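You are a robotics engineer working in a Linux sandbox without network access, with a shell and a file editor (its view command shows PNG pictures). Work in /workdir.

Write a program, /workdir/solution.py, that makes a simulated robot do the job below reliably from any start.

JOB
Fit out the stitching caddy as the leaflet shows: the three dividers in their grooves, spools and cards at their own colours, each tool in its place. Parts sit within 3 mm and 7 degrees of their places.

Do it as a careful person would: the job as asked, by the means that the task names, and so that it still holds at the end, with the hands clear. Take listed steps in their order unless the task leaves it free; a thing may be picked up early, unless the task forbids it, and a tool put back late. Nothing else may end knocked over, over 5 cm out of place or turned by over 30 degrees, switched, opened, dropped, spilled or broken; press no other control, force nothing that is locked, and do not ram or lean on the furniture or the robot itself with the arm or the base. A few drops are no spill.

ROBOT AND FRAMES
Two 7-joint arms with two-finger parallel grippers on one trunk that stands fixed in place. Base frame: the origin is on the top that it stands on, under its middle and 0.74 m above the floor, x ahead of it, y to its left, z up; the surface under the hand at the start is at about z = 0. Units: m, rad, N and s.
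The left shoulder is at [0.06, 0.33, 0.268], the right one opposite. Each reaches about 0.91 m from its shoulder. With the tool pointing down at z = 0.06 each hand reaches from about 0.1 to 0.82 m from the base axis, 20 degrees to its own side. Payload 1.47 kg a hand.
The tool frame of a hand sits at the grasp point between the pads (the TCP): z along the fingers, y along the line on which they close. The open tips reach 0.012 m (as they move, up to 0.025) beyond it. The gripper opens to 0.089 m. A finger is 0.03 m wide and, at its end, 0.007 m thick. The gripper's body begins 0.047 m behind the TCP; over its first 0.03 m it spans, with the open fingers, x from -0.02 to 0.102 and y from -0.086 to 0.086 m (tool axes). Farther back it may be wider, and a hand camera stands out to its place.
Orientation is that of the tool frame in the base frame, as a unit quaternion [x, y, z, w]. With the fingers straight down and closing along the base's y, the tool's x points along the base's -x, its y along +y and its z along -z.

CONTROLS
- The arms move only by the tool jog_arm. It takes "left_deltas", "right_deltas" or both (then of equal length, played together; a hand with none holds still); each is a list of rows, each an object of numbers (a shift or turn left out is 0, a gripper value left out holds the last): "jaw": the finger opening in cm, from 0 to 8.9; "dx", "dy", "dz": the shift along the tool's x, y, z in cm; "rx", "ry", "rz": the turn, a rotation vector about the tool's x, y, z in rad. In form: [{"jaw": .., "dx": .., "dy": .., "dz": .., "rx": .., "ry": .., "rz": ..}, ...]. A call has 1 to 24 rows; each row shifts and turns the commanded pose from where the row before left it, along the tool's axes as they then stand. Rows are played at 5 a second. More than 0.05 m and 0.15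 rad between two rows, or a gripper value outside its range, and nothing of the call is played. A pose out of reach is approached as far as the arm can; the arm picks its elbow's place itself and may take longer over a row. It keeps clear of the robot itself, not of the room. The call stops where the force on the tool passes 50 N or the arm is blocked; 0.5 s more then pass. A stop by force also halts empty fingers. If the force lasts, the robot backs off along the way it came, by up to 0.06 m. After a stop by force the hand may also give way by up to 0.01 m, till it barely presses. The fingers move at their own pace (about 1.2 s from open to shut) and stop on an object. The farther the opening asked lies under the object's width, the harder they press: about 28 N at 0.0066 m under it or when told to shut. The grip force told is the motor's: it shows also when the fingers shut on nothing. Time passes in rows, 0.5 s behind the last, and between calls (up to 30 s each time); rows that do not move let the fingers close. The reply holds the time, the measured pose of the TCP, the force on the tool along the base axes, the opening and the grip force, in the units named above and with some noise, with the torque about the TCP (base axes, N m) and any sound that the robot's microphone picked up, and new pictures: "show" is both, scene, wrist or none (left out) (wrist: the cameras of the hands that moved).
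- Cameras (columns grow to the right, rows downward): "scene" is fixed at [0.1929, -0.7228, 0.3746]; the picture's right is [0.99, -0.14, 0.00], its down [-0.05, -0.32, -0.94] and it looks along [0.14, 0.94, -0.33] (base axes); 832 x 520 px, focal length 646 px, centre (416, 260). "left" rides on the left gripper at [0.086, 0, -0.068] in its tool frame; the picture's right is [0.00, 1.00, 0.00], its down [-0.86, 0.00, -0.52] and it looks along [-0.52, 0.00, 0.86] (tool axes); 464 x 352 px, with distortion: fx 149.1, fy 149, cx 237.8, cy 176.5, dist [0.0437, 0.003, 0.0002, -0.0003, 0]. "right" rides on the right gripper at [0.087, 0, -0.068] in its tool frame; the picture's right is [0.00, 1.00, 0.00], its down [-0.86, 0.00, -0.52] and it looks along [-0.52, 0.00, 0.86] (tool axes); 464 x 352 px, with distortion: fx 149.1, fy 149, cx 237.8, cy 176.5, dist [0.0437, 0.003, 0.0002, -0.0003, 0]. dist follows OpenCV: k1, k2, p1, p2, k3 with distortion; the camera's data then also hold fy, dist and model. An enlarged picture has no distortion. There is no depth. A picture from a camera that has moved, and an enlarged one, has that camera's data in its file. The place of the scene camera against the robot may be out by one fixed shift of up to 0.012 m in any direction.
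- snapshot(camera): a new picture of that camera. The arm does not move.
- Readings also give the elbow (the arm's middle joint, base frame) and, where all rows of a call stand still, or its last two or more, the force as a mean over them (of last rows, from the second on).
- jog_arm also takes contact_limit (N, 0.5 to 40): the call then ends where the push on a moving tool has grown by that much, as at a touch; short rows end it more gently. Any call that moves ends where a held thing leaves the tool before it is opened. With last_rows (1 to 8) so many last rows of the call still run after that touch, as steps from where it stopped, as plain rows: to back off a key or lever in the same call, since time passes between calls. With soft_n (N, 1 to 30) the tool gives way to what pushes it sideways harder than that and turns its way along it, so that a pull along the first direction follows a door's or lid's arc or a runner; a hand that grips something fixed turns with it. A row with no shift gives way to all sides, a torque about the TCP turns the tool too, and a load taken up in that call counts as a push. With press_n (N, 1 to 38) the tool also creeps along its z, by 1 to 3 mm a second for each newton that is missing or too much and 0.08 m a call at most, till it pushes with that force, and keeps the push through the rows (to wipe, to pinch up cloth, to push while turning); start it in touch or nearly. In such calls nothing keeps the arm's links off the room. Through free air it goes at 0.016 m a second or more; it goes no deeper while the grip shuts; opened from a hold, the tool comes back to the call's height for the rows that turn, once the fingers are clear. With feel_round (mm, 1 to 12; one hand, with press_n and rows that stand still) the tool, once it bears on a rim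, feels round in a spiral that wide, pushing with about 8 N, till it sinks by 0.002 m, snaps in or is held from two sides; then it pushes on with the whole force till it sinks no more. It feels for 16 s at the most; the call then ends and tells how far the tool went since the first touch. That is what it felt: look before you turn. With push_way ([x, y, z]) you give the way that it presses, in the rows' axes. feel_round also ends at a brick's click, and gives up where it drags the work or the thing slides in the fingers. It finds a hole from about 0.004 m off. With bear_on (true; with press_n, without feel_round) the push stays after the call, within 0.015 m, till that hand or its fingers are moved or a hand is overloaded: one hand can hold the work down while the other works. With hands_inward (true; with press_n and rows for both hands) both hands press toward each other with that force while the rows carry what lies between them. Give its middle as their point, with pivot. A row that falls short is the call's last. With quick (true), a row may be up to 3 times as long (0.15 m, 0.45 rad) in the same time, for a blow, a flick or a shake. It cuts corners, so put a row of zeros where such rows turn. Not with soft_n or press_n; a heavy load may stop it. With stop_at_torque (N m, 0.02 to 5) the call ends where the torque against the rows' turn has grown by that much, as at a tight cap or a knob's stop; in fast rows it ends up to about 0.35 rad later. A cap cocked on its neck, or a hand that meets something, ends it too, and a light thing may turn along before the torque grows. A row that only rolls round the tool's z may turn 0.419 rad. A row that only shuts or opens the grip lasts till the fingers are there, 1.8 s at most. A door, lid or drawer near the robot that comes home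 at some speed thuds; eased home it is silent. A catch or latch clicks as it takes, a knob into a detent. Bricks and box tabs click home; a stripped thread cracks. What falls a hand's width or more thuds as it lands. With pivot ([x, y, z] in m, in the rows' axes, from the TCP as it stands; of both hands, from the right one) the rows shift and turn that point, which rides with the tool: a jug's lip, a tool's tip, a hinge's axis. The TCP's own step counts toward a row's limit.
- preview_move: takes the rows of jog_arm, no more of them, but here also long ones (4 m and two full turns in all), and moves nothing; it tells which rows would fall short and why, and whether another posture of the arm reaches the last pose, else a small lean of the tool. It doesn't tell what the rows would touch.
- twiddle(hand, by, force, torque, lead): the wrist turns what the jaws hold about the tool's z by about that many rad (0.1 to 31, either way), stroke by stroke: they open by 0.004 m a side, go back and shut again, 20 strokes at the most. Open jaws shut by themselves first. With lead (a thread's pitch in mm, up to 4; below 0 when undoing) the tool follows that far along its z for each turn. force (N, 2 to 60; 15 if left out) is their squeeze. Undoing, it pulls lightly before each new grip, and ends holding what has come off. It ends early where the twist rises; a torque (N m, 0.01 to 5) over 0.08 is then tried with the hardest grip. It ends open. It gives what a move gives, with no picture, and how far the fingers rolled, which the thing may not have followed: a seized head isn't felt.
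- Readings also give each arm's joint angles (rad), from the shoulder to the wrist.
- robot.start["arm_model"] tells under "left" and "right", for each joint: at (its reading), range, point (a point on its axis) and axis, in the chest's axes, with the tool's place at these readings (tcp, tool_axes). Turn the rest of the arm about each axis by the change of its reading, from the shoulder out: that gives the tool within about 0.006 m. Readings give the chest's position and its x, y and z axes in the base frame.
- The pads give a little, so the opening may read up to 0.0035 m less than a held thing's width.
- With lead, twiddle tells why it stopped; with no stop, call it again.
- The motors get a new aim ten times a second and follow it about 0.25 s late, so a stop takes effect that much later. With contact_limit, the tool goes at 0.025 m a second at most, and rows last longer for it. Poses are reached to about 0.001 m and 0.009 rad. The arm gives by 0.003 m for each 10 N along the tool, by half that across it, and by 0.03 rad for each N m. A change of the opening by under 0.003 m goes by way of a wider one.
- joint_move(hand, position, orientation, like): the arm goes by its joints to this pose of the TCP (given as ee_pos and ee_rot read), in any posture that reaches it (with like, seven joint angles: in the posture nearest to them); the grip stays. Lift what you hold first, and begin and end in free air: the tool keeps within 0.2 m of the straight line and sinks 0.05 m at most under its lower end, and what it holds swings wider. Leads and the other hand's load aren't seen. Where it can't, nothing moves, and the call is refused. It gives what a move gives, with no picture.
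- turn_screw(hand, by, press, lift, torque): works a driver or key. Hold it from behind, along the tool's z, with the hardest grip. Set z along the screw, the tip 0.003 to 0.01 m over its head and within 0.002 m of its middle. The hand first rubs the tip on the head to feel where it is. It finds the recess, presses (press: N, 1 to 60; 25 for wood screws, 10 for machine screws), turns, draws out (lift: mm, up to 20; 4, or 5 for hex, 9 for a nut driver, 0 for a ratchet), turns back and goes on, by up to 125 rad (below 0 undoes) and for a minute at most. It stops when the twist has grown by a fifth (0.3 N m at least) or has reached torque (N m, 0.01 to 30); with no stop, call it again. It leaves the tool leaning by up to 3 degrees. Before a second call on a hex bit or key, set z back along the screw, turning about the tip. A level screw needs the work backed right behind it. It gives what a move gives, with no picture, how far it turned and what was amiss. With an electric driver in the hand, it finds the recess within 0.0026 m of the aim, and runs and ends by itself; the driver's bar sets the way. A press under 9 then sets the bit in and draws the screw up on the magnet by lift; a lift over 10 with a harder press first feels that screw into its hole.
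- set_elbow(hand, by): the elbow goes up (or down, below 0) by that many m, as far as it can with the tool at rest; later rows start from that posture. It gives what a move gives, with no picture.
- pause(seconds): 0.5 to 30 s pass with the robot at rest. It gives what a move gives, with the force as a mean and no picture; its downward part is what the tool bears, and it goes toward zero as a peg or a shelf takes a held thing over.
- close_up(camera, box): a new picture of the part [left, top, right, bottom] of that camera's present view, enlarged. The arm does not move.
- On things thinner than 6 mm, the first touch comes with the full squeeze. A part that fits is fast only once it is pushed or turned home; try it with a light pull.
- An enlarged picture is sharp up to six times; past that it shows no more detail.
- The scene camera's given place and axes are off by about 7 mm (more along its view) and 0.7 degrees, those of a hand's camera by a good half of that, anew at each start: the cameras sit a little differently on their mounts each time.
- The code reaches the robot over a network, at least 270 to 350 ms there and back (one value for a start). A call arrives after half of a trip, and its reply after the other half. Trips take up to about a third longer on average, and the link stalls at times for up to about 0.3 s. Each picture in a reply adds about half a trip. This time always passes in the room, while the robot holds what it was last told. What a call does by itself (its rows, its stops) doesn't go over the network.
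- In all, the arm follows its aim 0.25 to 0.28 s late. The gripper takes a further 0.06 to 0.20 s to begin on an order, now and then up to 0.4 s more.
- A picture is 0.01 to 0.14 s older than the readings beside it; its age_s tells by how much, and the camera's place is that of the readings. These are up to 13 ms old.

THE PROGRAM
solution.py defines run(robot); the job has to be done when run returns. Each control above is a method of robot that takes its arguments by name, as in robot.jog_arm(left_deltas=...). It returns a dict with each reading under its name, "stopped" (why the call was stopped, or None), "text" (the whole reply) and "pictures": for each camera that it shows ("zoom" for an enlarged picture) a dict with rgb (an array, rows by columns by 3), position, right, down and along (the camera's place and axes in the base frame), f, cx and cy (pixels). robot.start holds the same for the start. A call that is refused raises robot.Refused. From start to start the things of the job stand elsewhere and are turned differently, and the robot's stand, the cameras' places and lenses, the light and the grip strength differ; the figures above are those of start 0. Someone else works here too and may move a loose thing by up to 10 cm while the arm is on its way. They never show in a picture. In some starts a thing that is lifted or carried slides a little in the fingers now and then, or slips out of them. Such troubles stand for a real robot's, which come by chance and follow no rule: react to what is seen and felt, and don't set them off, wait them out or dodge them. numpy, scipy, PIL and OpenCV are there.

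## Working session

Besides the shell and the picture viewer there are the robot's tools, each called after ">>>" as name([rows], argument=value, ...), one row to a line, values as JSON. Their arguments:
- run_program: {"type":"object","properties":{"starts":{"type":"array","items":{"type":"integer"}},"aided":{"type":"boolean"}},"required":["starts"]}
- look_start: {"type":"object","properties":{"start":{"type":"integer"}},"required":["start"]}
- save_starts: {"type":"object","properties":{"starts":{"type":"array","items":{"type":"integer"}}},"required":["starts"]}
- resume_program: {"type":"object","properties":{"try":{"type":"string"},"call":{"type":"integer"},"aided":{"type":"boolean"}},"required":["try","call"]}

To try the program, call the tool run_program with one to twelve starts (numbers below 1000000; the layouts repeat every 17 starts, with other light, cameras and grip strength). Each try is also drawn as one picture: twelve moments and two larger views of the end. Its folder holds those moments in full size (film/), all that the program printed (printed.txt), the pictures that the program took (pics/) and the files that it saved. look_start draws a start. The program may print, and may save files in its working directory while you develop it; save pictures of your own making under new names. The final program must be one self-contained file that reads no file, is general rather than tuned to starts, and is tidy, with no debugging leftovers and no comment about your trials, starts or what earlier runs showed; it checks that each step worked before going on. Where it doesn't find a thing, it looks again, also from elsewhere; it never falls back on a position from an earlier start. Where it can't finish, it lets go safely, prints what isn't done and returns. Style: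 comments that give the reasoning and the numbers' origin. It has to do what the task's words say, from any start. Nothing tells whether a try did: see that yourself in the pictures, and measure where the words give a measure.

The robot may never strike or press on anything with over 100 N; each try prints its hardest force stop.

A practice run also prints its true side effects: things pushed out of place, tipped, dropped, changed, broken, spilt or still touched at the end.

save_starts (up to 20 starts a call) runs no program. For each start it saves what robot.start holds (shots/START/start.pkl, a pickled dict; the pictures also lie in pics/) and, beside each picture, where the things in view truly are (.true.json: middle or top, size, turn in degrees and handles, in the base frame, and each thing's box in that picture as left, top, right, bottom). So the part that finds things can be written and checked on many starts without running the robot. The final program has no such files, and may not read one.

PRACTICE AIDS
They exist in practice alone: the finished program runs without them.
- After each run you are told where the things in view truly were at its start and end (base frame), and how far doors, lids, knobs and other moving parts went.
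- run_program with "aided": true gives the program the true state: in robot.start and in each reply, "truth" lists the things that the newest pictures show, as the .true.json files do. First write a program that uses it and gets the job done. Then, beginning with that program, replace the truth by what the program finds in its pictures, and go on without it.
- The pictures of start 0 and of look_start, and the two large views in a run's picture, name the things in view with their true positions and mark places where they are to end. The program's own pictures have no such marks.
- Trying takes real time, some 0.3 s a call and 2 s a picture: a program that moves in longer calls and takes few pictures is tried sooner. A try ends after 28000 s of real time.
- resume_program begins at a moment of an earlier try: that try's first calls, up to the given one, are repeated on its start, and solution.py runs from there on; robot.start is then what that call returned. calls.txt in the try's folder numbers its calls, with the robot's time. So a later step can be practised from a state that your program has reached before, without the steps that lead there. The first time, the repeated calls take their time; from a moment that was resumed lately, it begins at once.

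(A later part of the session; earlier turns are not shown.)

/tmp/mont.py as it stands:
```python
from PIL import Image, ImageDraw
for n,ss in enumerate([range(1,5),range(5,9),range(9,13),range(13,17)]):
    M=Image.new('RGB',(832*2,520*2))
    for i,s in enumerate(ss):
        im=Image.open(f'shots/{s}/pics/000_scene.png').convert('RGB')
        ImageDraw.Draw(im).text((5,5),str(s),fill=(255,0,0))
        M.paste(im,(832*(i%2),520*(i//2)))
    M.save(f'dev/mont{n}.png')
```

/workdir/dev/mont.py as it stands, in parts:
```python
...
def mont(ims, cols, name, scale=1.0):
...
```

```bash
cd /workdir && ls -la . src dev runs && cat src/10_geometry.py src/20_shape.py
```

```text
.:
total 40
drwxr-xr-x  8 agent agent 4096 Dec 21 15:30 .
drwxr-xr-x 22 root  root  4096 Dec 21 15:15 ..
drwxr-xr-x  2 agent agent 4096 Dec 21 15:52 dev
drwxr-xr-x  2 agent agent 4096 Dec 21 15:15 pics
drwxr-xr-x 12 agent agent 4096 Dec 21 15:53 runs
drwxr-xr-x 19 agent agent 4096 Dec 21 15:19 shots
-rw-r--r--  1 agent agent 4811 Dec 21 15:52 solution.py
drwxr-xr-x  2 agent agent 4096 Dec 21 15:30 src
drwxr-xr-x  3 agent agent 4096 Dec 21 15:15 start0

dev:
total 10796
drwxr-xr-x 2 agent agent    4096 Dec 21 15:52 .
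drwxr-xr-x 8 agent agent    4096 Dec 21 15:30 ..
-rw-r--r-- 1 agent agent 1256839 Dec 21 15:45 a.png
-rw-r--r-- 1 agent agent  845232 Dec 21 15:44 b.png
-rw-r--r-- 1 agent agent    1093 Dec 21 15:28 ba1.py
-rw-r--r-- 1 agent agent    2776 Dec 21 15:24 base0.py
-rw-r--r-- 1 agent agent    1339 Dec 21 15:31 caddy.pkl
-rw-r--r-- 1 agent agent    1373 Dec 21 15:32 caddy2.pkl
-rw-r--r-- 1 agent agent    2035 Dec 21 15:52 collect.py
-rw-r--r-- 1 agent agent    3829 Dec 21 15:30 fitdims.py
-rw-r--r-- 1 agent agent    1359 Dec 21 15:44 m2.py
-rw-r--r-- 1 agent agent     965 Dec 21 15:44 m3.py
-rw-r--r-- 1 agent agent     817 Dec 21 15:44 m4.py
-rw-r--r-- 1 agent agent    3637 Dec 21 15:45 m5.py
-rw-r--r-- 1 agent agent    2433 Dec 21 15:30 m_caddy.py
-rw-r--r-- 1 agent agent     749 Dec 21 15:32 m_caddy2.py
-rw-r--r-- 1 agent agent     460 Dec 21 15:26 mont.py
-rw-r--r-- 1 agent agent 2221830 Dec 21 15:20 mont0.png
-rw-r--r-- 1 agent agent 2234359 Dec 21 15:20 mont1.png
-rw-r--r-- 1 agent agent 2187502 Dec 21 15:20 mont2.png
-rw-r--r-- 1 agent agent 2230275 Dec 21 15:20 mont3.png
-rw-r--r-- 1 agent agent     457 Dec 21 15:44 mount0.pkl

runs:
total 48
drwxr-xr-x 12 agent agent 4096 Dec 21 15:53 .
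drwxr-xr-x  8 agent agent 4096 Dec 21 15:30 ..
drwxr-xr-x  3 agent agent 4096 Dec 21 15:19 002_start1
drwxr-xr-x  4 agent agent 4096 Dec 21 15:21 003_start0
drwxr-xr-x  4 agent agent 4096 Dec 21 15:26 004_start0
drwxr-xr-x  4 agent agent 4096 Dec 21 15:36 005_start0
drwxr-xr-x  4 agent agent 4096 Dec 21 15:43 006_start0
drwxr-xr-x  4 agent agent 4096 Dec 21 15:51 007_start7
drwxr-xr-x  4 agent agent 4096 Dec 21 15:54 008_start1
drwxr-xr-x  4 agent agent 4096 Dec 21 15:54 008_start4
drwxr-xr-x  4 agent agent 4096 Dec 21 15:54 008_start6
drwxr-xr-x  4 agent agent 4096 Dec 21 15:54 008_start9

src:
total 20
drwxr-xr-x 2 agent agent 4096 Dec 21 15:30 .
drwxr-xr-x 8 agent agent 4096 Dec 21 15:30 ..
-rw-r--r-- 1 agent agent 1388 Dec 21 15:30 10_geometry.py
-rw-r--r-- 1 agent agent 7830 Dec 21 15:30 20_shape.py
import itertools
import math

import cv2
import numpy as np
from scipy.spatial import ConvexHull
from scipy.spatial.transform import Rotation

MM = 1e-3
UP = np.array([0.0, 0.0, 1.0])


# ---------------------------------------------------------------------------
# Poses are 4 x 4 matrices, in metres.
# ---------------------------------------------------------------------------

def pose(position=(0, 0, 0), axes=None):
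    matrix = np.eye(4)
    matrix[:3, 3] = position
    if axes is not None:
        matrix[:3, :3] = axes
    return matrix


def turn(vector):
    return Rotation.from_rotvec(vector).as_matrix()


def upright(x, y, yaw=0.0, z=0.0):
    return pose((x, y, z), turn(UP * yaw))


def nudge(six):
    """The pose of a shift (first three numbers) and a rotation vector."""
    return pose(six[:3], turn(six[3:]))


def inverse(matrix):
    return pose(-matrix[:3, :3].T @ matrix[:3, 3], matrix[:3, :3].T)


def carry(matrix, points):
    return np.asarray(points) @ matrix[:3, :3].T + matrix[:3, 3]


def rotation_of(matrix):
    return Rotation.from_matrix(matrix[:3, :3]).as_rotvec()


def yaw_of(matrix):
    return math.atan2(matrix[1, 0], matrix[0, 0])


def unit(vector):
    vector = np.asarray(vector, float)
    return vector / (np.linalg.norm(vector, axis=-1, keepdims=True) + 1e-12)


def wrap(angle):
    return (angle + math.pi) % (2 * math.pi) - math.pi


# ---------------------------------------------------------------------------
# Shapes. One description of a thing serves for its edges in a picture, for
# what it hides, and for keeping the hand clear of it.
# ---------------------------------------------------------------------------

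class Shape:
    """A union of prisms and turned bodies. Sizes are given in mm."""

    EDGE_STEP = 2.0       # mm between the points that are tried on an edge
    MAX_FACES = 14        # a twelve-sided drum with its two lids

    def __init__(self):
        self.planes = np.zeros((0, self.MAX_FACES, 4))   # convex pieces
        self.colours = []                                # one name a piece
        self.corners = np.zeros((0, 3))
        self.edge_rows = np.zeros((0, 13))   # point, tangent, two normals, always shown
        self.cones = []

    def piece(self, corners, colour):
        corners = np.asarray(corners, float) * MM
        faces = ConvexHull(corners).equations
        faces = faces[np.unique(faces.round(5) + 0.0, axis=0, return_index=True)[1]]
        padded = np.resize(faces, (self.MAX_FACES, 4))
        self.planes = np.concatenate([self.planes, padded[None]])
        self.colours.append(colour)
        self.corners = np.vstack([self.corners, corners])
        return self

    def add_edge(self, points, tangents, normal_a, normal_b, marked):
        columns = [np.asarray(points) * MM, tangents, normal_a, normal_b]
        rows = np.hstack([np.broadcast_to(c, (len(points), 3)) for c in columns]
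                         + [np.full((len(points), 1), float(marked))])
        self.edge_rows = np.vstack([self.edge_rows, rows])

    def line(self, a, b, normal_a, normal_b):
        a, b = np.array(a, float), np.array(b, float)
        count = max(1, round(np.linalg.norm(b - a) / self.EDGE_STEP + 0.013))
        share = (np.arange(count)[:, None] + 0.5) / count
        self.add_edge(a + share * (b - a), unit(b - a), normal_a, normal_b, True)

    def box(self, xs, ys, zs, colour, edges=True):
        spans = [sorted(xs), sorted(ys), sorted(zs)]
        self.piece(list(itertools.product(*spans)), colour)
        if edges:
            axes = np.eye(3)
            for along in range(3):
                u, v = (along + 1) % 3, (along + 2) % 3
                for i, j in itertools.product((0, 1), repeat=2):
                    foot = axes[u] * spans[u][i] + axes[v] * spans[v][j]
                    self.line(foot + axes[along] * spans[along][0], foot + axes[along] * spans[along][1],
                              axes[u] * (2 * i - 1), axes[v] * (2 * j - 1))
        return self

    def outline(self, corners, thickness):
        """The edges of a board in the x-z plane, with its wood on the left of the way round."""
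        sides = list(zip(corners, corners[1:] + corners[:1]))
        normals = [unit([b[1] - a[1], 0, a[0] - b[0]]) for a, b in sides]
        half = thickness / 2
        for k, (a, b) in enumerate(sides):
            for sign in (-1, 1):
                self.line((a[0], sign * half, a[1]), (b[0], sign * half, b[1]), normals[k], (0, sign, 0))
            if normals[k] @ normals[k - 1] < 0.8:
                self.line((a[0], -half, a[1]), (a[0], half, a[1]), normals[k], normals[k - 1])
        return self

    def slab(self, corners, thickness, colour):
        """A convex piece of such a board."""
        return self.piece([(x, s * thickness / 2, z) for x, z in corners for s in (-1, 1)], colour)

    def lathe(self, x, y, profile, bore=0.0):
        """A turned body: (radius, height, colour of the stretch below) from the foot up."""
        centre = np.array([x, y, 0.0])

        def circle(radius, height, angles):
            return centre + np.stack([radius * np.cos(angles), radius * np.sin(angles),
                                      np.full(len(angles), float(height))], 1)

        twelve = np.arange(13) * math.pi / 6
        for (r0, z0, _), (r1, z1, colour) in zip(profile, profile[1:]):
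            if z1 > z0 and bore:
                for k in range(12):
                    self.piece(np.vstack([circle(r, z, twelve[k:k + 2]) for r, z in
                                          ((r0, z0), (r1, z1), (bore * 1.04, z0), (bore * 1.04, z1))]), colour)
            elif z1 > z0:
                self.piece(np.vstack([circle(r0, z0, twelve[:12]), circle(r1, z1, twelve[:12])]), colour)
        foot, head = profile[0], profile[-1]
        path = [(bore, foot[1], foot[2])] + list(profile) + [(bore, head[1], head[2])]
        if bore:
            path.append((bore, foot[1], head[2]))
        normals = [unit([b[1] - a[1], a[0] - b[0]]) for a, b in zip(path, path[1:])]
        for k in range(1, len(path) - 1):
            radius, height, colour = path[k]
            count = max(12, round(2 * math.pi * radius / self.EDGE_STEP + 0.013))
            angles = np.arange(count) * 2 * math.pi / count
            outward = np.stack([np.cos(angles), np.sin(angles), np.zeros(count)], 1)
            below, above = (outward * n[0] + UP * n[1] for n in normals[k - 1:k + 1])
            marked = normals[k - 1] @ normals[k] < 0.5 or colour != path[k + 1][2]
            self.add_edge(circle(radius, height, angles), np.cross(UP, outward), below, above, marked)
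        self.cones += [(centre * MM, a[0] * MM, a[1] * MM, b[0] * MM, b[1] * MM)
                       for a, b in zip(profile, profile[1:]) if b[1] - a[1] > 1.0]
        return self

    def all_edges(self, eye):
        """Edge points, their tangents, and which of them face an eye (all in the shape's frame)."""
        rows = self.edge_rows
        sight = unit(eye - rows[:, :3])
        a, b = (sight * rows[:, 6:9]).sum(1), (sight * rows[:, 9:12]).sum(1)
        shown = np.where(rows[:, 12] > 0, np.maximum(a, b) > 0, a * b < 0)
        points, tangents, shown = [rows[:, :3]], [rows[:, 3:6]], [shown]
        for centre, r0, z0, r1, z1 in self.cones:
            # The sight grazes a cone where its normal stands square to the sight.
            offset = eye - centre
            cosine = (r0 + (offset[2] - z0) * (r1 - r0) / (z1 - z0)) / (math.hypot(*offset[:2]) + 1e-9)
            count = max(1, round((z1 - z0) / MM / self.EDGE_STEP * 1.5 + 0.013))
            share = (np.arange(count)[:, None] + 0.5) / count
            for sign in (-1, 1):
                angle = math.atan2(offset[1], offset[0]) + sign * math.acos(np.clip(cosine, -1, 1))
                outward = np.array([math.cos(angle), math.sin(angle), 0])
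                low, high = centre + outward * r0 + UP * z0, centre + outward * r1 + UP * z1
                points.append(low + share * (high - low))
                tangents.append(np.tile(unit(high - low), (count, 1)))
                shown.append(np.full(count, abs(cosine) < 0.95))
        return np.vstack(points), np.vstack(tangents), np.concatenate(shown)

    def entry(self, eye, points):
        """Where the sight from an eye to each point first enters the shape (1 is at the
        point, infinity is never), and through which piece."""
        normals = self.planes[..., :3].astype(np.float32)
        height = (normals @ eye + self.planes[..., 3]).astype(np.float32)
        rate = ((points - eye).astype(np.float32) @ normals.reshape(-1, 3).T).reshape((-1,) + height.shape)
        rate[np.abs(rate) < 1e-9] = 1e-9
        cross = -height / rate
        enter = np.where(rate < 0, cross, 0).max(2)
        leave = np.where(rate > 0, cross, np.inf).min(2)
        enter[enter >= leave] = np.inf
        return enter.min(1), enter.argmin(1)

    def distance(self, points):
        """How far points are outside the shape; near a corner it tells a little too little."""
        heights = points @ self.planes[..., :3].reshape(-1, 3).T + self.planes[..., 3].ravel()
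        return heights.reshape(len(points), -1, self.MAX_FACES).max(2).min(1)
```

```bash
cd /workdir && cat dev/base0.py dev/collect.py dev/fitdims.py dev/m_caddy.py dev/m5.py dev/mont.py
```

```text
import numpy as np, pickle, time
from scipy.spatial.transform import Rotation as Rot
def down(yaw, tilt=0.0, roll=0.0):
    # yaw 0: tool x along -base x
    return Rot.from_euler('z',yaw).as_matrix()@np.diag([-1.,1.,-1.])@Rot.from_euler('y',tilt).as_matrix()@Rot.from_euler('x',roll).as_matrix()
class B:
    def __init__(s,robot):
        s.r=robot; s.st=dict(robot.start); s.log=[]
    def upd(s,r):
        s.st.update({k:v for k,v in r.items() if k!='pictures'}); return r
    def pose(s,h):
        return np.array(s.st[h+'_ee_pos']), Rot.from_quat(s.st[h+'_ee_rot']).as_matrix()
    def rows(s,h,p,R,jaw=None,step=0.04,astep=0.12):
        p0,R0=s.pose(h); rv=Rot.from_matrix(R0.T@R).as_rotvec(); d=np.array(p)-p0
        n=int(max(1,np.ceil(np.linalg.norm(d)/step),np.ceil(np.linalg.norm(rv)/astep)))
        out=[]
        for i in range(n):
            Ri=R0@Rot.from_rotvec(rv*i/n).as_matrix(); t=Ri.T@d/n*100
            row=dict(dx=t[0],dy=t[1],dz=t[2],rx=rv[0]/n,ry=rv[1]/n,rz=rv[2]/n)
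            if jaw is not None: row['jaw']=jaw*100
            out.append({k:float(v) for k,v in row.items()})
        return out
    def go(s,h,p,R,jaw=None,step=0.04,**kw):
        rows=s.rows(h,p,R,jaw,step)
        for i in range(0,len(rows),24):
            t=time.time()
            r=s.upd(s.r.jog_arm(**{h+'_deltas':rows[i:i+24]},**kw))
        p1,R1=s.pose(h)
        print(h,'go',np.round(p,3),'err mm',np.round((p1-p)*1000,1),'mrad',np.round(Rot.from_matrix(R1@R.T).as_rotvec()*1000,1),r['stopped'],'F',r[h+'_wrist_force'],'open',r[h+'_opening'],'q',r[h+'_joint angles'],'t',r['clock'])
        return r
    def jaw(s,h,w):
        r=s.upd(s.r.jog_arm(**{h+'_deltas':[{'jaw':w*100}]})); print('jaw',w,r[h+'_opening'],r[h+'_gripper_force'],r['clock']); return r
    def zoom(s,cam,box,tag=''):
        r=s.r.close_up(camera=cam,box=[int(round(b)) for b in box]); pic=r['pictures']['zoom']
        s.log.append(dict(tag=tag,cam=cam,pic=pic,st={k:v for k,v in s.st.items() if k not in('pictures','arm_model')},keys=list(r.keys())))
        return pic
    def snap(s,cam,tag=''):
        r=s.r.snapshot(camera=cam); pic=r['pictures'][cam]
        s.log.append(dict(tag=tag,cam=cam,pic=pic,st={k:v for k,v in s.st.items() if k not in('pictures','arm_model')},keys=list(r.keys())))
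        return pic
    def look(s,h,P,half,tag=''):
        p,R=s.pose(h); c=p+R@[0.086,0,-0.068]; A=R@np.array([[0,1,0],[-.8556,0,-.5176],[-.5176,0,.8556]]).T
        v=A.T@(np.array(P)-c); x=v[:2]/v[2]; r2=x@x; x=x*(1+.0437*r2+.003*r2*r2); u=x*149+[237.8,176.5]; w=max(149*half/v[2],38)
        b=[u[0]-w,u[1]-w*.76,u[0]+w,u[1]+w*.76]
        b=[max(b[0],0),max(b[1],0),min(b[2],464),min(b[3],352)]
        return s.zoom(h,b,tag)
    def save(s,name): pickle.dump(s.log,open(name,'wb'))
def run(robot):
    b=B(robot); D=np.radians
    tr=robot.start['truth']; 
    cad=[t for t in tr if t['name']=='stitching caddy'][0]; C=np.array(cad['centre']); C[2]=0.01
    S={'left':np.array([.06,.33]),'right':np.array([.06,-.33])}; sg={'left':-1,'right':1}
    def az(h,p): d=np.array(p[:2])-S[h]; return np.arctan2(d[1],d[0])
    def jm(h,p,yaw,tilt=0):
        a=az(h,p); q7=-sg[h]*((yaw-a-np.pi+np.pi)%(2*np.pi)-np.pi)
        try: r=b.upd(robot.joint_move(hand=h,position=[float(v) for v in p],orientation=list(Rot.from_matrix(down(yaw,tilt)).as_quat()),like=[float(sg[h]*a),-0.3,0,2.2,0,1.1,float(q7)]))
        except robot.Refused as e: print('refused',h,p,yaw,e); return False
        print(h,np.round(p,2),round(yaw,2),round(a,2),round(q7,2),r[h+'_joint angles'],r['stopped'],r['clock']); return True
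    def tiles(h,tag):
        for x in (38,238):
            for y in (0,140): b.zoom(h,[x,y,x+200,y+152],tag)
    def park(h): jm(h,[0.25,-sg[h]*0.6,0.33],np.pi-sg[h]*0.9)
    y0={h:b.pose(h)[0][1] for h in S}
    for h in S:
        p,R=b.pose(h); b.go(h,[min(p[0],0.4),p[1],0.33],R)
    for h in S:
        if jm(h,[0.36,y0[h],0.32],np.pi): tiles(h,'first')
    for h in ('right','left'):
        park('left' if h=='right' else 'right')
        for dy in (-0.24,0,0.24):
            y=C[1]+dy
            if (y>0)==(h=='left'):
                if jm(h,[0.36,y,0.31],np.pi): tiles(h,'survey')
        a=az(h,C); first=True
        for dyaw,tilt,dist in [(-70,0,0.24),(0,-15,0.26),(70,0,0.24)]:
            yaw=a+np.pi+D(dyaw); R=down(yaw,D(tilt)); ray=R@np.array([-np.sin(D(15)),0,np.cos(D(15))])
            p=C-ray*dist-R@[0.086,0,-0.068]
            d=p[:2]-S[h]; rr=np.linalg.norm(d)
            if rr>0.6: p[:2]=S[h]+d/rr*0.6
            if first: jm(h,p+[0,0,0.12],yaw); first=False
            b.go(h,p,R); b.look(h,C,0.15,'caddy')
        p,R=b.pose(h); b.go(h,p+[0,0,0.12],R)
        b.zoom(h,[138,150,338,302],'fing'); b.jaw(h,0.02); b.zoom(h,[188,170,288,246],'fing'); b.jaw(h,0.089)
    b.save('data.pkl')
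import pickle,sys,numpy as np,cv2
for f in ('10_geometry','20_shape'): exec(open(f'/workdir/src/{f}.py').read())
from mont import mont
class V:
    def __init__(s,e):
        p=e['pic']; A=np.stack([p['right'],p['down'],p['along']],1); u,_,vt=np.linalg.svd(A)
        s.T=pose(p['position'],u@vt); s.f=p['f']; s.c=np.array([p['cx'],p['cy']])-0.5; s.rgb=p['rgb']; s.e=e
        im=cv2.GaussianBlur(p['rgb'].astype(np.float32),(0,0),0.7)
        M=np.array([[.33,.34,.33],[1,-1,0],[.5,.5,-1]],np.float32); s.im=im@M.T
    def proj(s,Pc): return Pc[:,:2]/Pc[:,2:]*s.f+s.c
def search(v,uv,n,reach):
    t=np.stack([-n[:,1],n[:,0]],1); k=np.arange(-reach-1.5,reach+1.51,0.5)
    pr=0
    for a in (-1.5,0,1.5):
        q=(uv[:,None]+n[:,None]*k[None,:,None]+t[:,None]*a).astype(np.float32)
        pr=pr+cv2.remap(v.im,q[...,0],q[...,1],cv2.INTER_LINEAR,borderMode=cv2.BORDER_REPLICATE)/3
    g=np.linalg.norm(pr[:,2:]-pr[:,:-2],axis=2); k=k[1:-1]
    peak=(g[:,1:-1]>=g[:,2:])&(g[:,1:-1]>g[:,:-2])
    sc=np.where(peak,g[:,1:-1]*np.exp(-0.5*(k[1:-1]/reach*1.2)**2),0); i=sc.argmax(1)+1; r=np.arange(len(uv))
    a,b,c=g[r,i-1],g[r,i],g[r,i+1]; off=k[i]+0.25*(a-c)/np.minimum(a-2*b+c,-1e-6)
    return off,np.where(sc.max(1)>0,b,0)
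def match(v,shape,Tco,reach_mm,others=()):
    eye=inverse(Tco)[:3,3]; P,T,sh=shape.all_edges(eye); Pc=carry(Tco,P); uv=v.proj(Pc); h,w=v.rgb.shape[:2]
    sh&=(Pc[:,2]>0.02)&(uv[:,0]>4)&(uv[:,0]<w-5)&(uv[:,1]>4)&(uv[:,1]<h-5)
    idx=np.nonzero(sh)[0]
    if len(idx)==0: return None
    d=np.linalg.norm(P[idx]-eye,axis=1)
    vis=shape.entry(eye,P[idx])[0]>1-0.0006/d
    for s2,T2 in others:
        Ti=inverse(T2); vis&=s2.entry(Ti[:3,3],carry(Ti,Pc[idx]))[0]>1-0.0006/d
    idx=idx[vis]
    if len(idx)==0: return None
    t=v.proj(carry(Tco,P[idx]+T[idx]*1e-4))-uv[idx]; t=unit(t); n=np.stack([-t[:,1],t[:,0]],1)
    reach=max(1.5,round(2*reach_mm*MM*v.f/np.median(Pc[idx,2]))/2)
    off,g=search(v,uv[idx],n,reach); ok=g>5
    return idx[ok],n[ok],(uv[idx]+n*off[:,None])[ok],g[ok],uv[idx]
def fit(views,build,dims,free,Tfun,x,reaches,prior=None,others=lambda v,x:()):
    """Tfun(v,x)-> object to camera"""
    x=np.array(x,float); dims=dict(dims)
    for reach in reaches:
        sh=build(dims); shs=[build({**dims,k:dims[k]+1e-4}) for k in free]
        Js,rs,ws=[],[],[]; per=[]
        for v in views:
            T=Tfun(v,x); m=match(v,sh,T,reach,others(v,x))
            if m is None or len(m[0])==0: per.append(0); continue
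            idx,n,q,g,_=m; eye=inverse(T)[:3,3]; P=sh.all_edges(eye)[0][idx]
            res=lambda T,P:((v.proj(carry(T,P))-q)*n).sum(1)
            r=res(T,P); J=[(res(Tfun(v,x+1e-6*e),P)-r)/1e-3 for e in np.eye(len(x))]
            J+=[(res(T,s2.all_edges(eye)[0][idx])-r)/1e-4 for s2 in shs]
            Js.append(np.array(J).T); rs.append(r); ws.append(np.minimum(g/20,1)); per.append(np.median(np.abs(r)))
        J=np.vstack(Js); r=np.concatenate(rs); w0=np.concatenate(ws); d=np.zeros(J.shape[1])
        for it in range(12):
            e=r+J@d; s=max(0.25,1.5*np.median(np.abs(e))); w=w0/(1+(e/s)**2)
            H=(J*w[:,None]).T@J+np.eye(len(d))*0.5; d=-np.linalg.solve(H,(J*w[:,None]).T@r)
        x+=d[:len(x)]*1e-3
        for k,dd in zip(free,d[len(x):]): dims[k]+=dd
        print(reach,len(r),'med res',np.median(np.abs(r+J@d)).round(3),(x*1000).round(2))
    sd=np.sqrt(np.diag(np.linalg.inv(H)))*0.5
    print({k:(round(float(dims[k]),2),round(float(s),2)) for k,s in zip(free,sd[len(x):])}); print('per view',np.round(per,2))
    return x,dims
def draw(v,sh,T,scale=2,others=()):
    im=cv2.resize(v.rgb,None,fx=scale,fy=scale,interpolation=cv2.INTER_CUBIC); m=match(v,sh,T,1,others)
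    if m is not None:
        for u in m[4]: cv2.circle(im,tuple(np.round(((u+0.5)*scale-0.5)*8).astype(int)),6,(0,255,255),-1,cv2.LINE_AA,3)
    return im
from fitdims import *
def build(d):
    globals().update(d); s=Shape()
    s.box((-L,L),(-W,W),(0,F),'felt',edges=False)
    for g in (-1,1):
        s.box((-L,L),(g*Wi,g*W),(0,H),'walnut',edges=False); s.box((g*Li,g*L),(-W,W),(0,H),'walnut',edges=False)
        s.line((-L,g*W,H),(L,g*W,H),UP,(0,g,0)); s.line((-Li,g*Wi,H),(Li,g*Wi,H),UP,(0,-g,0)); s.line((-Li,g*Wi,F),(Li,g*Wi,F),UP,(0,-g,0))
        s.line((g*L,-W,H),(g*L,W,H),UP,(g,0,0)); s.line((g*Li,-Wi,H),(g*Li,Wi,H),UP,(-g,0,0)); s.line((g*Li,-Wi,F),(g*Li,Wi,F),UP,(-g,0,0))
        for k in (-1,1):
            s.box((g*Li,g*(Li-ribd)),(k*rib0,k*rib1),(F,ribH2),'walnut')
            for u in (-du,du): s.box((u+k*rib0,u+k*rib1),(g*Wi,g*(Wi-ribd)),(F,ribH),'walnut')
        for u in (p1,p2):
            s.lathe(u,g*row,[(disc,F,'c'),(disc,F+0.2,'c')])
            s.lathe(u,g*row,[(pegr,F,'c'),(pegr,pegH-pegc,'c'),(pegt,pegH,'c')])
        for u in (s1,s2):
            v=g*row2
            for k in (-1,1):
                s.box((u+k*sw,u+k*bw),(v-bl,v+bl),(F,bH),'c',edges=False); s.box((u-bw,u+bw),(v+k*sl,v+k*bl),(F,bH),'c',edges=False)
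                for z in (F,bH):
                    s.line((u+k*bw,v-bl,z),(u+k*bw,v+bl,z),UP,(k,0,0)); s.line((u-bw,v+k*bl,z),(u+bw,v+k*bl,z),UP,(0,k,0))
                s.line((u+k*sw,v-sl,bH),(u+k*sw,v+sl,bH),UP,(-k,0,0)); s.line((u-sw,v+k*sl,bH),(u+sw,v+k*sl,bH),UP,(0,-k,0))
    s.lathe(bu,bv,[(bo,F,'w'),(bo,bh,'w')],bore=bi)
    s.lathe(nu,nv,[(no,F,'w'),(no,nh,'w')],bore=ni)
    s.lathe(tu,tv,[(t1,F,'w'),(t1,th1,'w'),(t2,th1,'w'),(t2,th2-2,'w'),(t3,th2,'w')])
    return s
dims=dict(L=120,W=75,Li=113,Wi=68,F=7,H=41,ribd=4,rib0=4,rib1=7,ribH=34,ribH2=34,du=39,p1=-95,p2=-59.5,row=35.5,row2=35.5,disc=11.5,pegr=3,pegH=31,pegc=2,pegt=2,s1=59.5,s2=95,sw=1.7,bw=6,sl=18.5,bl=22.5,bH=16,bu=0,bv=-35.5,bo=24,bi=20.5,bh=15,nu=-18,nv=35.5,no=14,ni=10.5,nh=20,tu=18,tv=35.5,t1=9.5,th1=27,t2=6,th2=40,t3=4.5)
if __name__=='__main__':
    views=[V(e) for e in pickle.load(open('runs/004_start0/exp1.pkl','rb')) if e['tag'] in('caddy','part')]
    Tf=lambda v,x: inverse(v.T@nudge(x[:6]))@upright(.317+x[6],.055+x[7],np.radians(-84)+x[8])
    x,dims=fit(views[::2],build,dims,[],Tf,np.zeros(9),[5,4,3,2])
    x,dims=fit(views,build,dims,list(dims),Tf,x,[2.5,2,2,1.5,1,1,0.7,0.7])
    pickle.dump((x,dims),open('dev/caddy.pkl','wb')); sh=build(dims)
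    mont([draw(views[i],sh,Tf(views[i],x)) for i in (1,3,17,18)],2,'dev/a.png')
from m2 import *
import io,contextlib
o=np.array([0.0013,0.0002,0.0007]); ims=[]
def go(name,views,build,dims,c,yaw=0,free=None,show=0,nx=2):
    def Tf(v,x): return inverse(v.T@MOUNT[v.e['cam']])@upright(c[0]+o[0]+x[0],c[1]+o[1]+x[1],yaw+(x[2] if nx>2 else 0),o[2])
    with contextlib.redirect_stdout(io.StringIO()) as f:
        x,_=fit(views,build,dims,[],Tf,np.zeros(nx),[1.5,1])
        x,d=fit(views,build,dims,free or list(dims),Tf,x,[1.2,1,.7,.7,.5])
    print(name); print('\n'.join(f.getvalue().splitlines()[-3:]))
    ims.append(draw(views[show],build(d),Tf(views[show],x),1))
g=lambda d: type('D',(),d)
def spool(d):
    d=g(d); return Shape().lathe(0,0,[(d.R,0,'w'),(d.R,d.f,'w'),(d.r,d.f,'w'),(d.r,d.f2,'t'),(d.R,d.f2,'w'),(d.R,d.H-.7,'w'),(d.R-.7,d.H,'w')],bore=d.b)
go('spool',TT['spool'],spool,dict(R=15,f=3,r=13.5,f2=37,H=40,b=4),(.308,.257),show=1)
go('spool2',TT['spool2'],spool,dict(R=15,f=3,r=13.5,f2=37,H=40,b=4),(.229,.229),show=3)
def pin(d):
    d=g(d); return Shape().lathe(0,0,[(d.R-1,0,'w'),(d.R,1,'w'),(d.R,d.h,'w'),(d.r0,d.h,'w'),(d.r1,d.z1,'r'),(d.r2,d.z2,'r'),(d.r3,46,'r'),(3,48,'r')])
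go('pin',TT['pin'],pin,dict(R=19,h=28,r0=17.5,r1=18.5,z1=35,r2=15,z2=42,r3=9),(.449,.222),show=1)
def needle(d):
    d=g(d); return Shape().lathe(0,0,[(d.r0,0,'t'),(d.R,1.5,'t'),(d.R,d.b0,'t'),(d.R,d.b1,'g'),(d.R,d.z1,'t'),(d.r2,65,'t'),(2,67,'t')])
go('needle',TT['needle'],needle,dict(r0=8,R=9,b0=46,b1=49,z1=62,r2=6),(.363,-.246),show=1)
def thim(d):
    d=g(d); return Shape().lathe(0,0,[(d.R,0,'s'),(d.R,2,'s'),(d.r0,3,'s'),(d.r1,d.z1,'s'),(d.r2,d.H,'s'),(d.r2-.01,d.H,'top')])
go('thimble',TT['thimble'],thim,dict(R=9.5,r0=9,r1=7.5,z1=20,r2=5.3,H=22),(.222,-.247),show=6)
def card(d):
    d=g(d); s=Shape(); head=[(-d.W,d.z1+1),(-d.W+3,d.z1),(d.W-3,d.z1),(d.W,d.z1+1),(d.W,d.H-1.5),(d.W-1.5,d.H),(-d.W+1.5,d.H),(-d.W,d.H-1.5)]
    s.slab(head,d.t,'w').outline(head,d.t); foot=[(-d.W,0),(d.W,0),(d.W,d.z0-1),(d.W-3,d.z0),(-d.W+3,d.z0),(-d.W,d.z0-1)]
    s.slab(foot,d.t,'w').outline(foot,d.t); s.box((-d.w,d.w),(-d.T,d.T),(d.z2,d.z3),'t')
    s.box((-98,26),(-13,59),(0,d.B),'b'); return s
go('card',TT['card'],card,dict(W=17,z1=33,H=46,t=2,z0=13,w=13.5,T=3,z2=13.5,z3=32.5,B=9),(.331,-.203),nx=3,show=4)
def short(d):
    d=g(d); s=Shape(); P=[(-d.L,0),(d.L,0),(d.L,d.H),(d.n+d.c,d.H),(d.n,d.H-d.c),(d.n,d.z),(-d.n,d.z),(-d.n,d.H-d.c),(-d.n-d.c,d.H),(-d.L,d.H)]
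    s.outline(P,d.t); s.box((-d.L,-d.n),(-3,3),(0,d.H),'w',False); s.box((d.L,d.n),(-3,3),(0,d.H),'w',False); s.box((-d.L,d.L),(-3,3),(0,d.z),'w',False)
    s.box((-d.x0,d.x1),(-d.y0,d.y1),(0,d.B),'b'); return s
go('short',TT['short'],short,dict(L=67.5,H=28,n=3.4,c=1.5,z=14,t=6,x0=77.5,x1=243.5,y0=11,y1=57,B=8),(.43,.113),-np.pi/2,nx=3,show=4)
def handle(d):
    d=g(d); s=Shape(); half=[(38-d.n,0),(38-d.n,d.z),(38+d.n,d.z),(38+d.n,0),(d.L,0),(d.L,d.h),(d.a,d.h),(d.b,69),(d.c,72.8),(d.e,d.H)]
    P=half+[(-x,z) for x,z in half[::-1]]; s.outline(P,d.t)
    hh=[(d.i,d.z1),(d.j,d.z1-4.5),(d.j,d.z0+4.5),(d.i,d.z0)]; s.outline(hh+[(-x,z) for x,z in hh[::-1]],d.t)
    s.box((-d.L,d.L),(-3,3),(14,d.h),'w',False); s.slab([(-d.a,d.h),(d.a,d.h),(54,44),(-54,44)],6,'w'); s.slab([(-45,61),(45,61),(41,70),(34,74),(-34,74),(-41,70)],6,'w')
    for k in (-1,1): s.slab([(k*28,44),(k*54,44),(k*45,61),(k*28,61)],6,'w'); s.box((k*41.5,k*d.L),(-3,3),(0,14),'w',False)
    s.box((-34.5,34.5),(-3,3),(0,14),'w',False); s.box((-d.x,d.x),(-57,11),(0,d.B),'b'); return s
go('handle',TT['handle'],handle,dict(n=3.5,z=14,L=112.5,h=28,a=62,b=42,c=38.5,e=33,H=74,t=6,i=23,j=28,z0=44,z1=61,x=160.5,B=8),(.476,.03),-np.pi/2,nx=3,show=-1)
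mont(ims,4,'dev/a.png',0.9)
import numpy as np, cv2
def mont(ims, cols, name, scale=1.0):
    h=max(i.shape[0] for i in ims); w=max(i.shape[1] for i in ims)
    rows=(len(ims)+cols-1)//cols
    M=np.zeros((rows*h,cols*w,3),np.uint8)
    for k,i in enumerate(ims):
        M[k//cols*h:k//cols*h+i.shape[0],k%cols*w:k%cols*w+i.shape[1]]=i
    if scale!=1: M=cv2.resize(M,None,fx=scale,fy=scale,interpolation=cv2.INTER_AREA if scale<1 else cv2.INTER_CUBIC)
    cv2.imwrite(name,M[:,:,::-1])
```

```bash
cd /workdir && cat > dev/v1.py <<'E'
import pickle,sys
sys.path.insert(0,'dev')
from mont import mont
L=pickle.load(open(sys.argv[1],'rb'))
tags=sys.argv[2].split(',')
ims=[e['pic']['rgb'] for e in L if e['tag'] in tags]
print(len(ims),ims[0].shape,[ (e['tag'],e['cam']) for e in L][:60])
mont(ims,int(sys.argv[3]),'dev/a.png',float(sys.argv[4]))
E
python3 dev/v1.py runs/008_start6/data.pkl first,survey 4 0.9; cat runs/008_start6/calls.txt | tail -5; python3 -c "
import json
for t in json.load(open('shots/6/pics/000_scene.true.json')) if False else []: print(t)
"; ls shots/6 shots/6/pics
```

```text
20 (354, 464, 3) [('first', 'left'), ('first', 'left'), ('first', 'left'), ('first', 'left'), ('first', 'right'), ('first', 'right'), ('first', 'right'), ('first', 'right'), ('caddy', 'right'), ('caddy', 'right'), ('caddy', 'right'), ('fing', 'right'), ('fing', 'right'), ('survey', 'left'), ('survey', 'left'), ('survey', 'left'), ('survey', 'left'), ('survey', 'left'), ('survey', 'left'), ('survey', 'left'), ('survey', 'left'), ('survey', 'left'), ('survey', 'left'), ('survey', 'left'), ('survey', 'left'), ('caddy', 'left'), ('caddy', 'left'), ('caddy', 'left'), ('fing', 'left'), ('fing', 'left')]
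48 61.0 s jog_arm
49 61.4 s close_up
50 63.7 s jog_arm
51 64.0 s close_up
52 66.2 s jog_arm
shots/6:
pics
start.pkl

shots/6/pics:
000_left.json
000_left.png
000_left.true.json
000_right.json
000_right.png
000_right.true.json
000_scene.json
000_scene.png
000_scene.true.json
```

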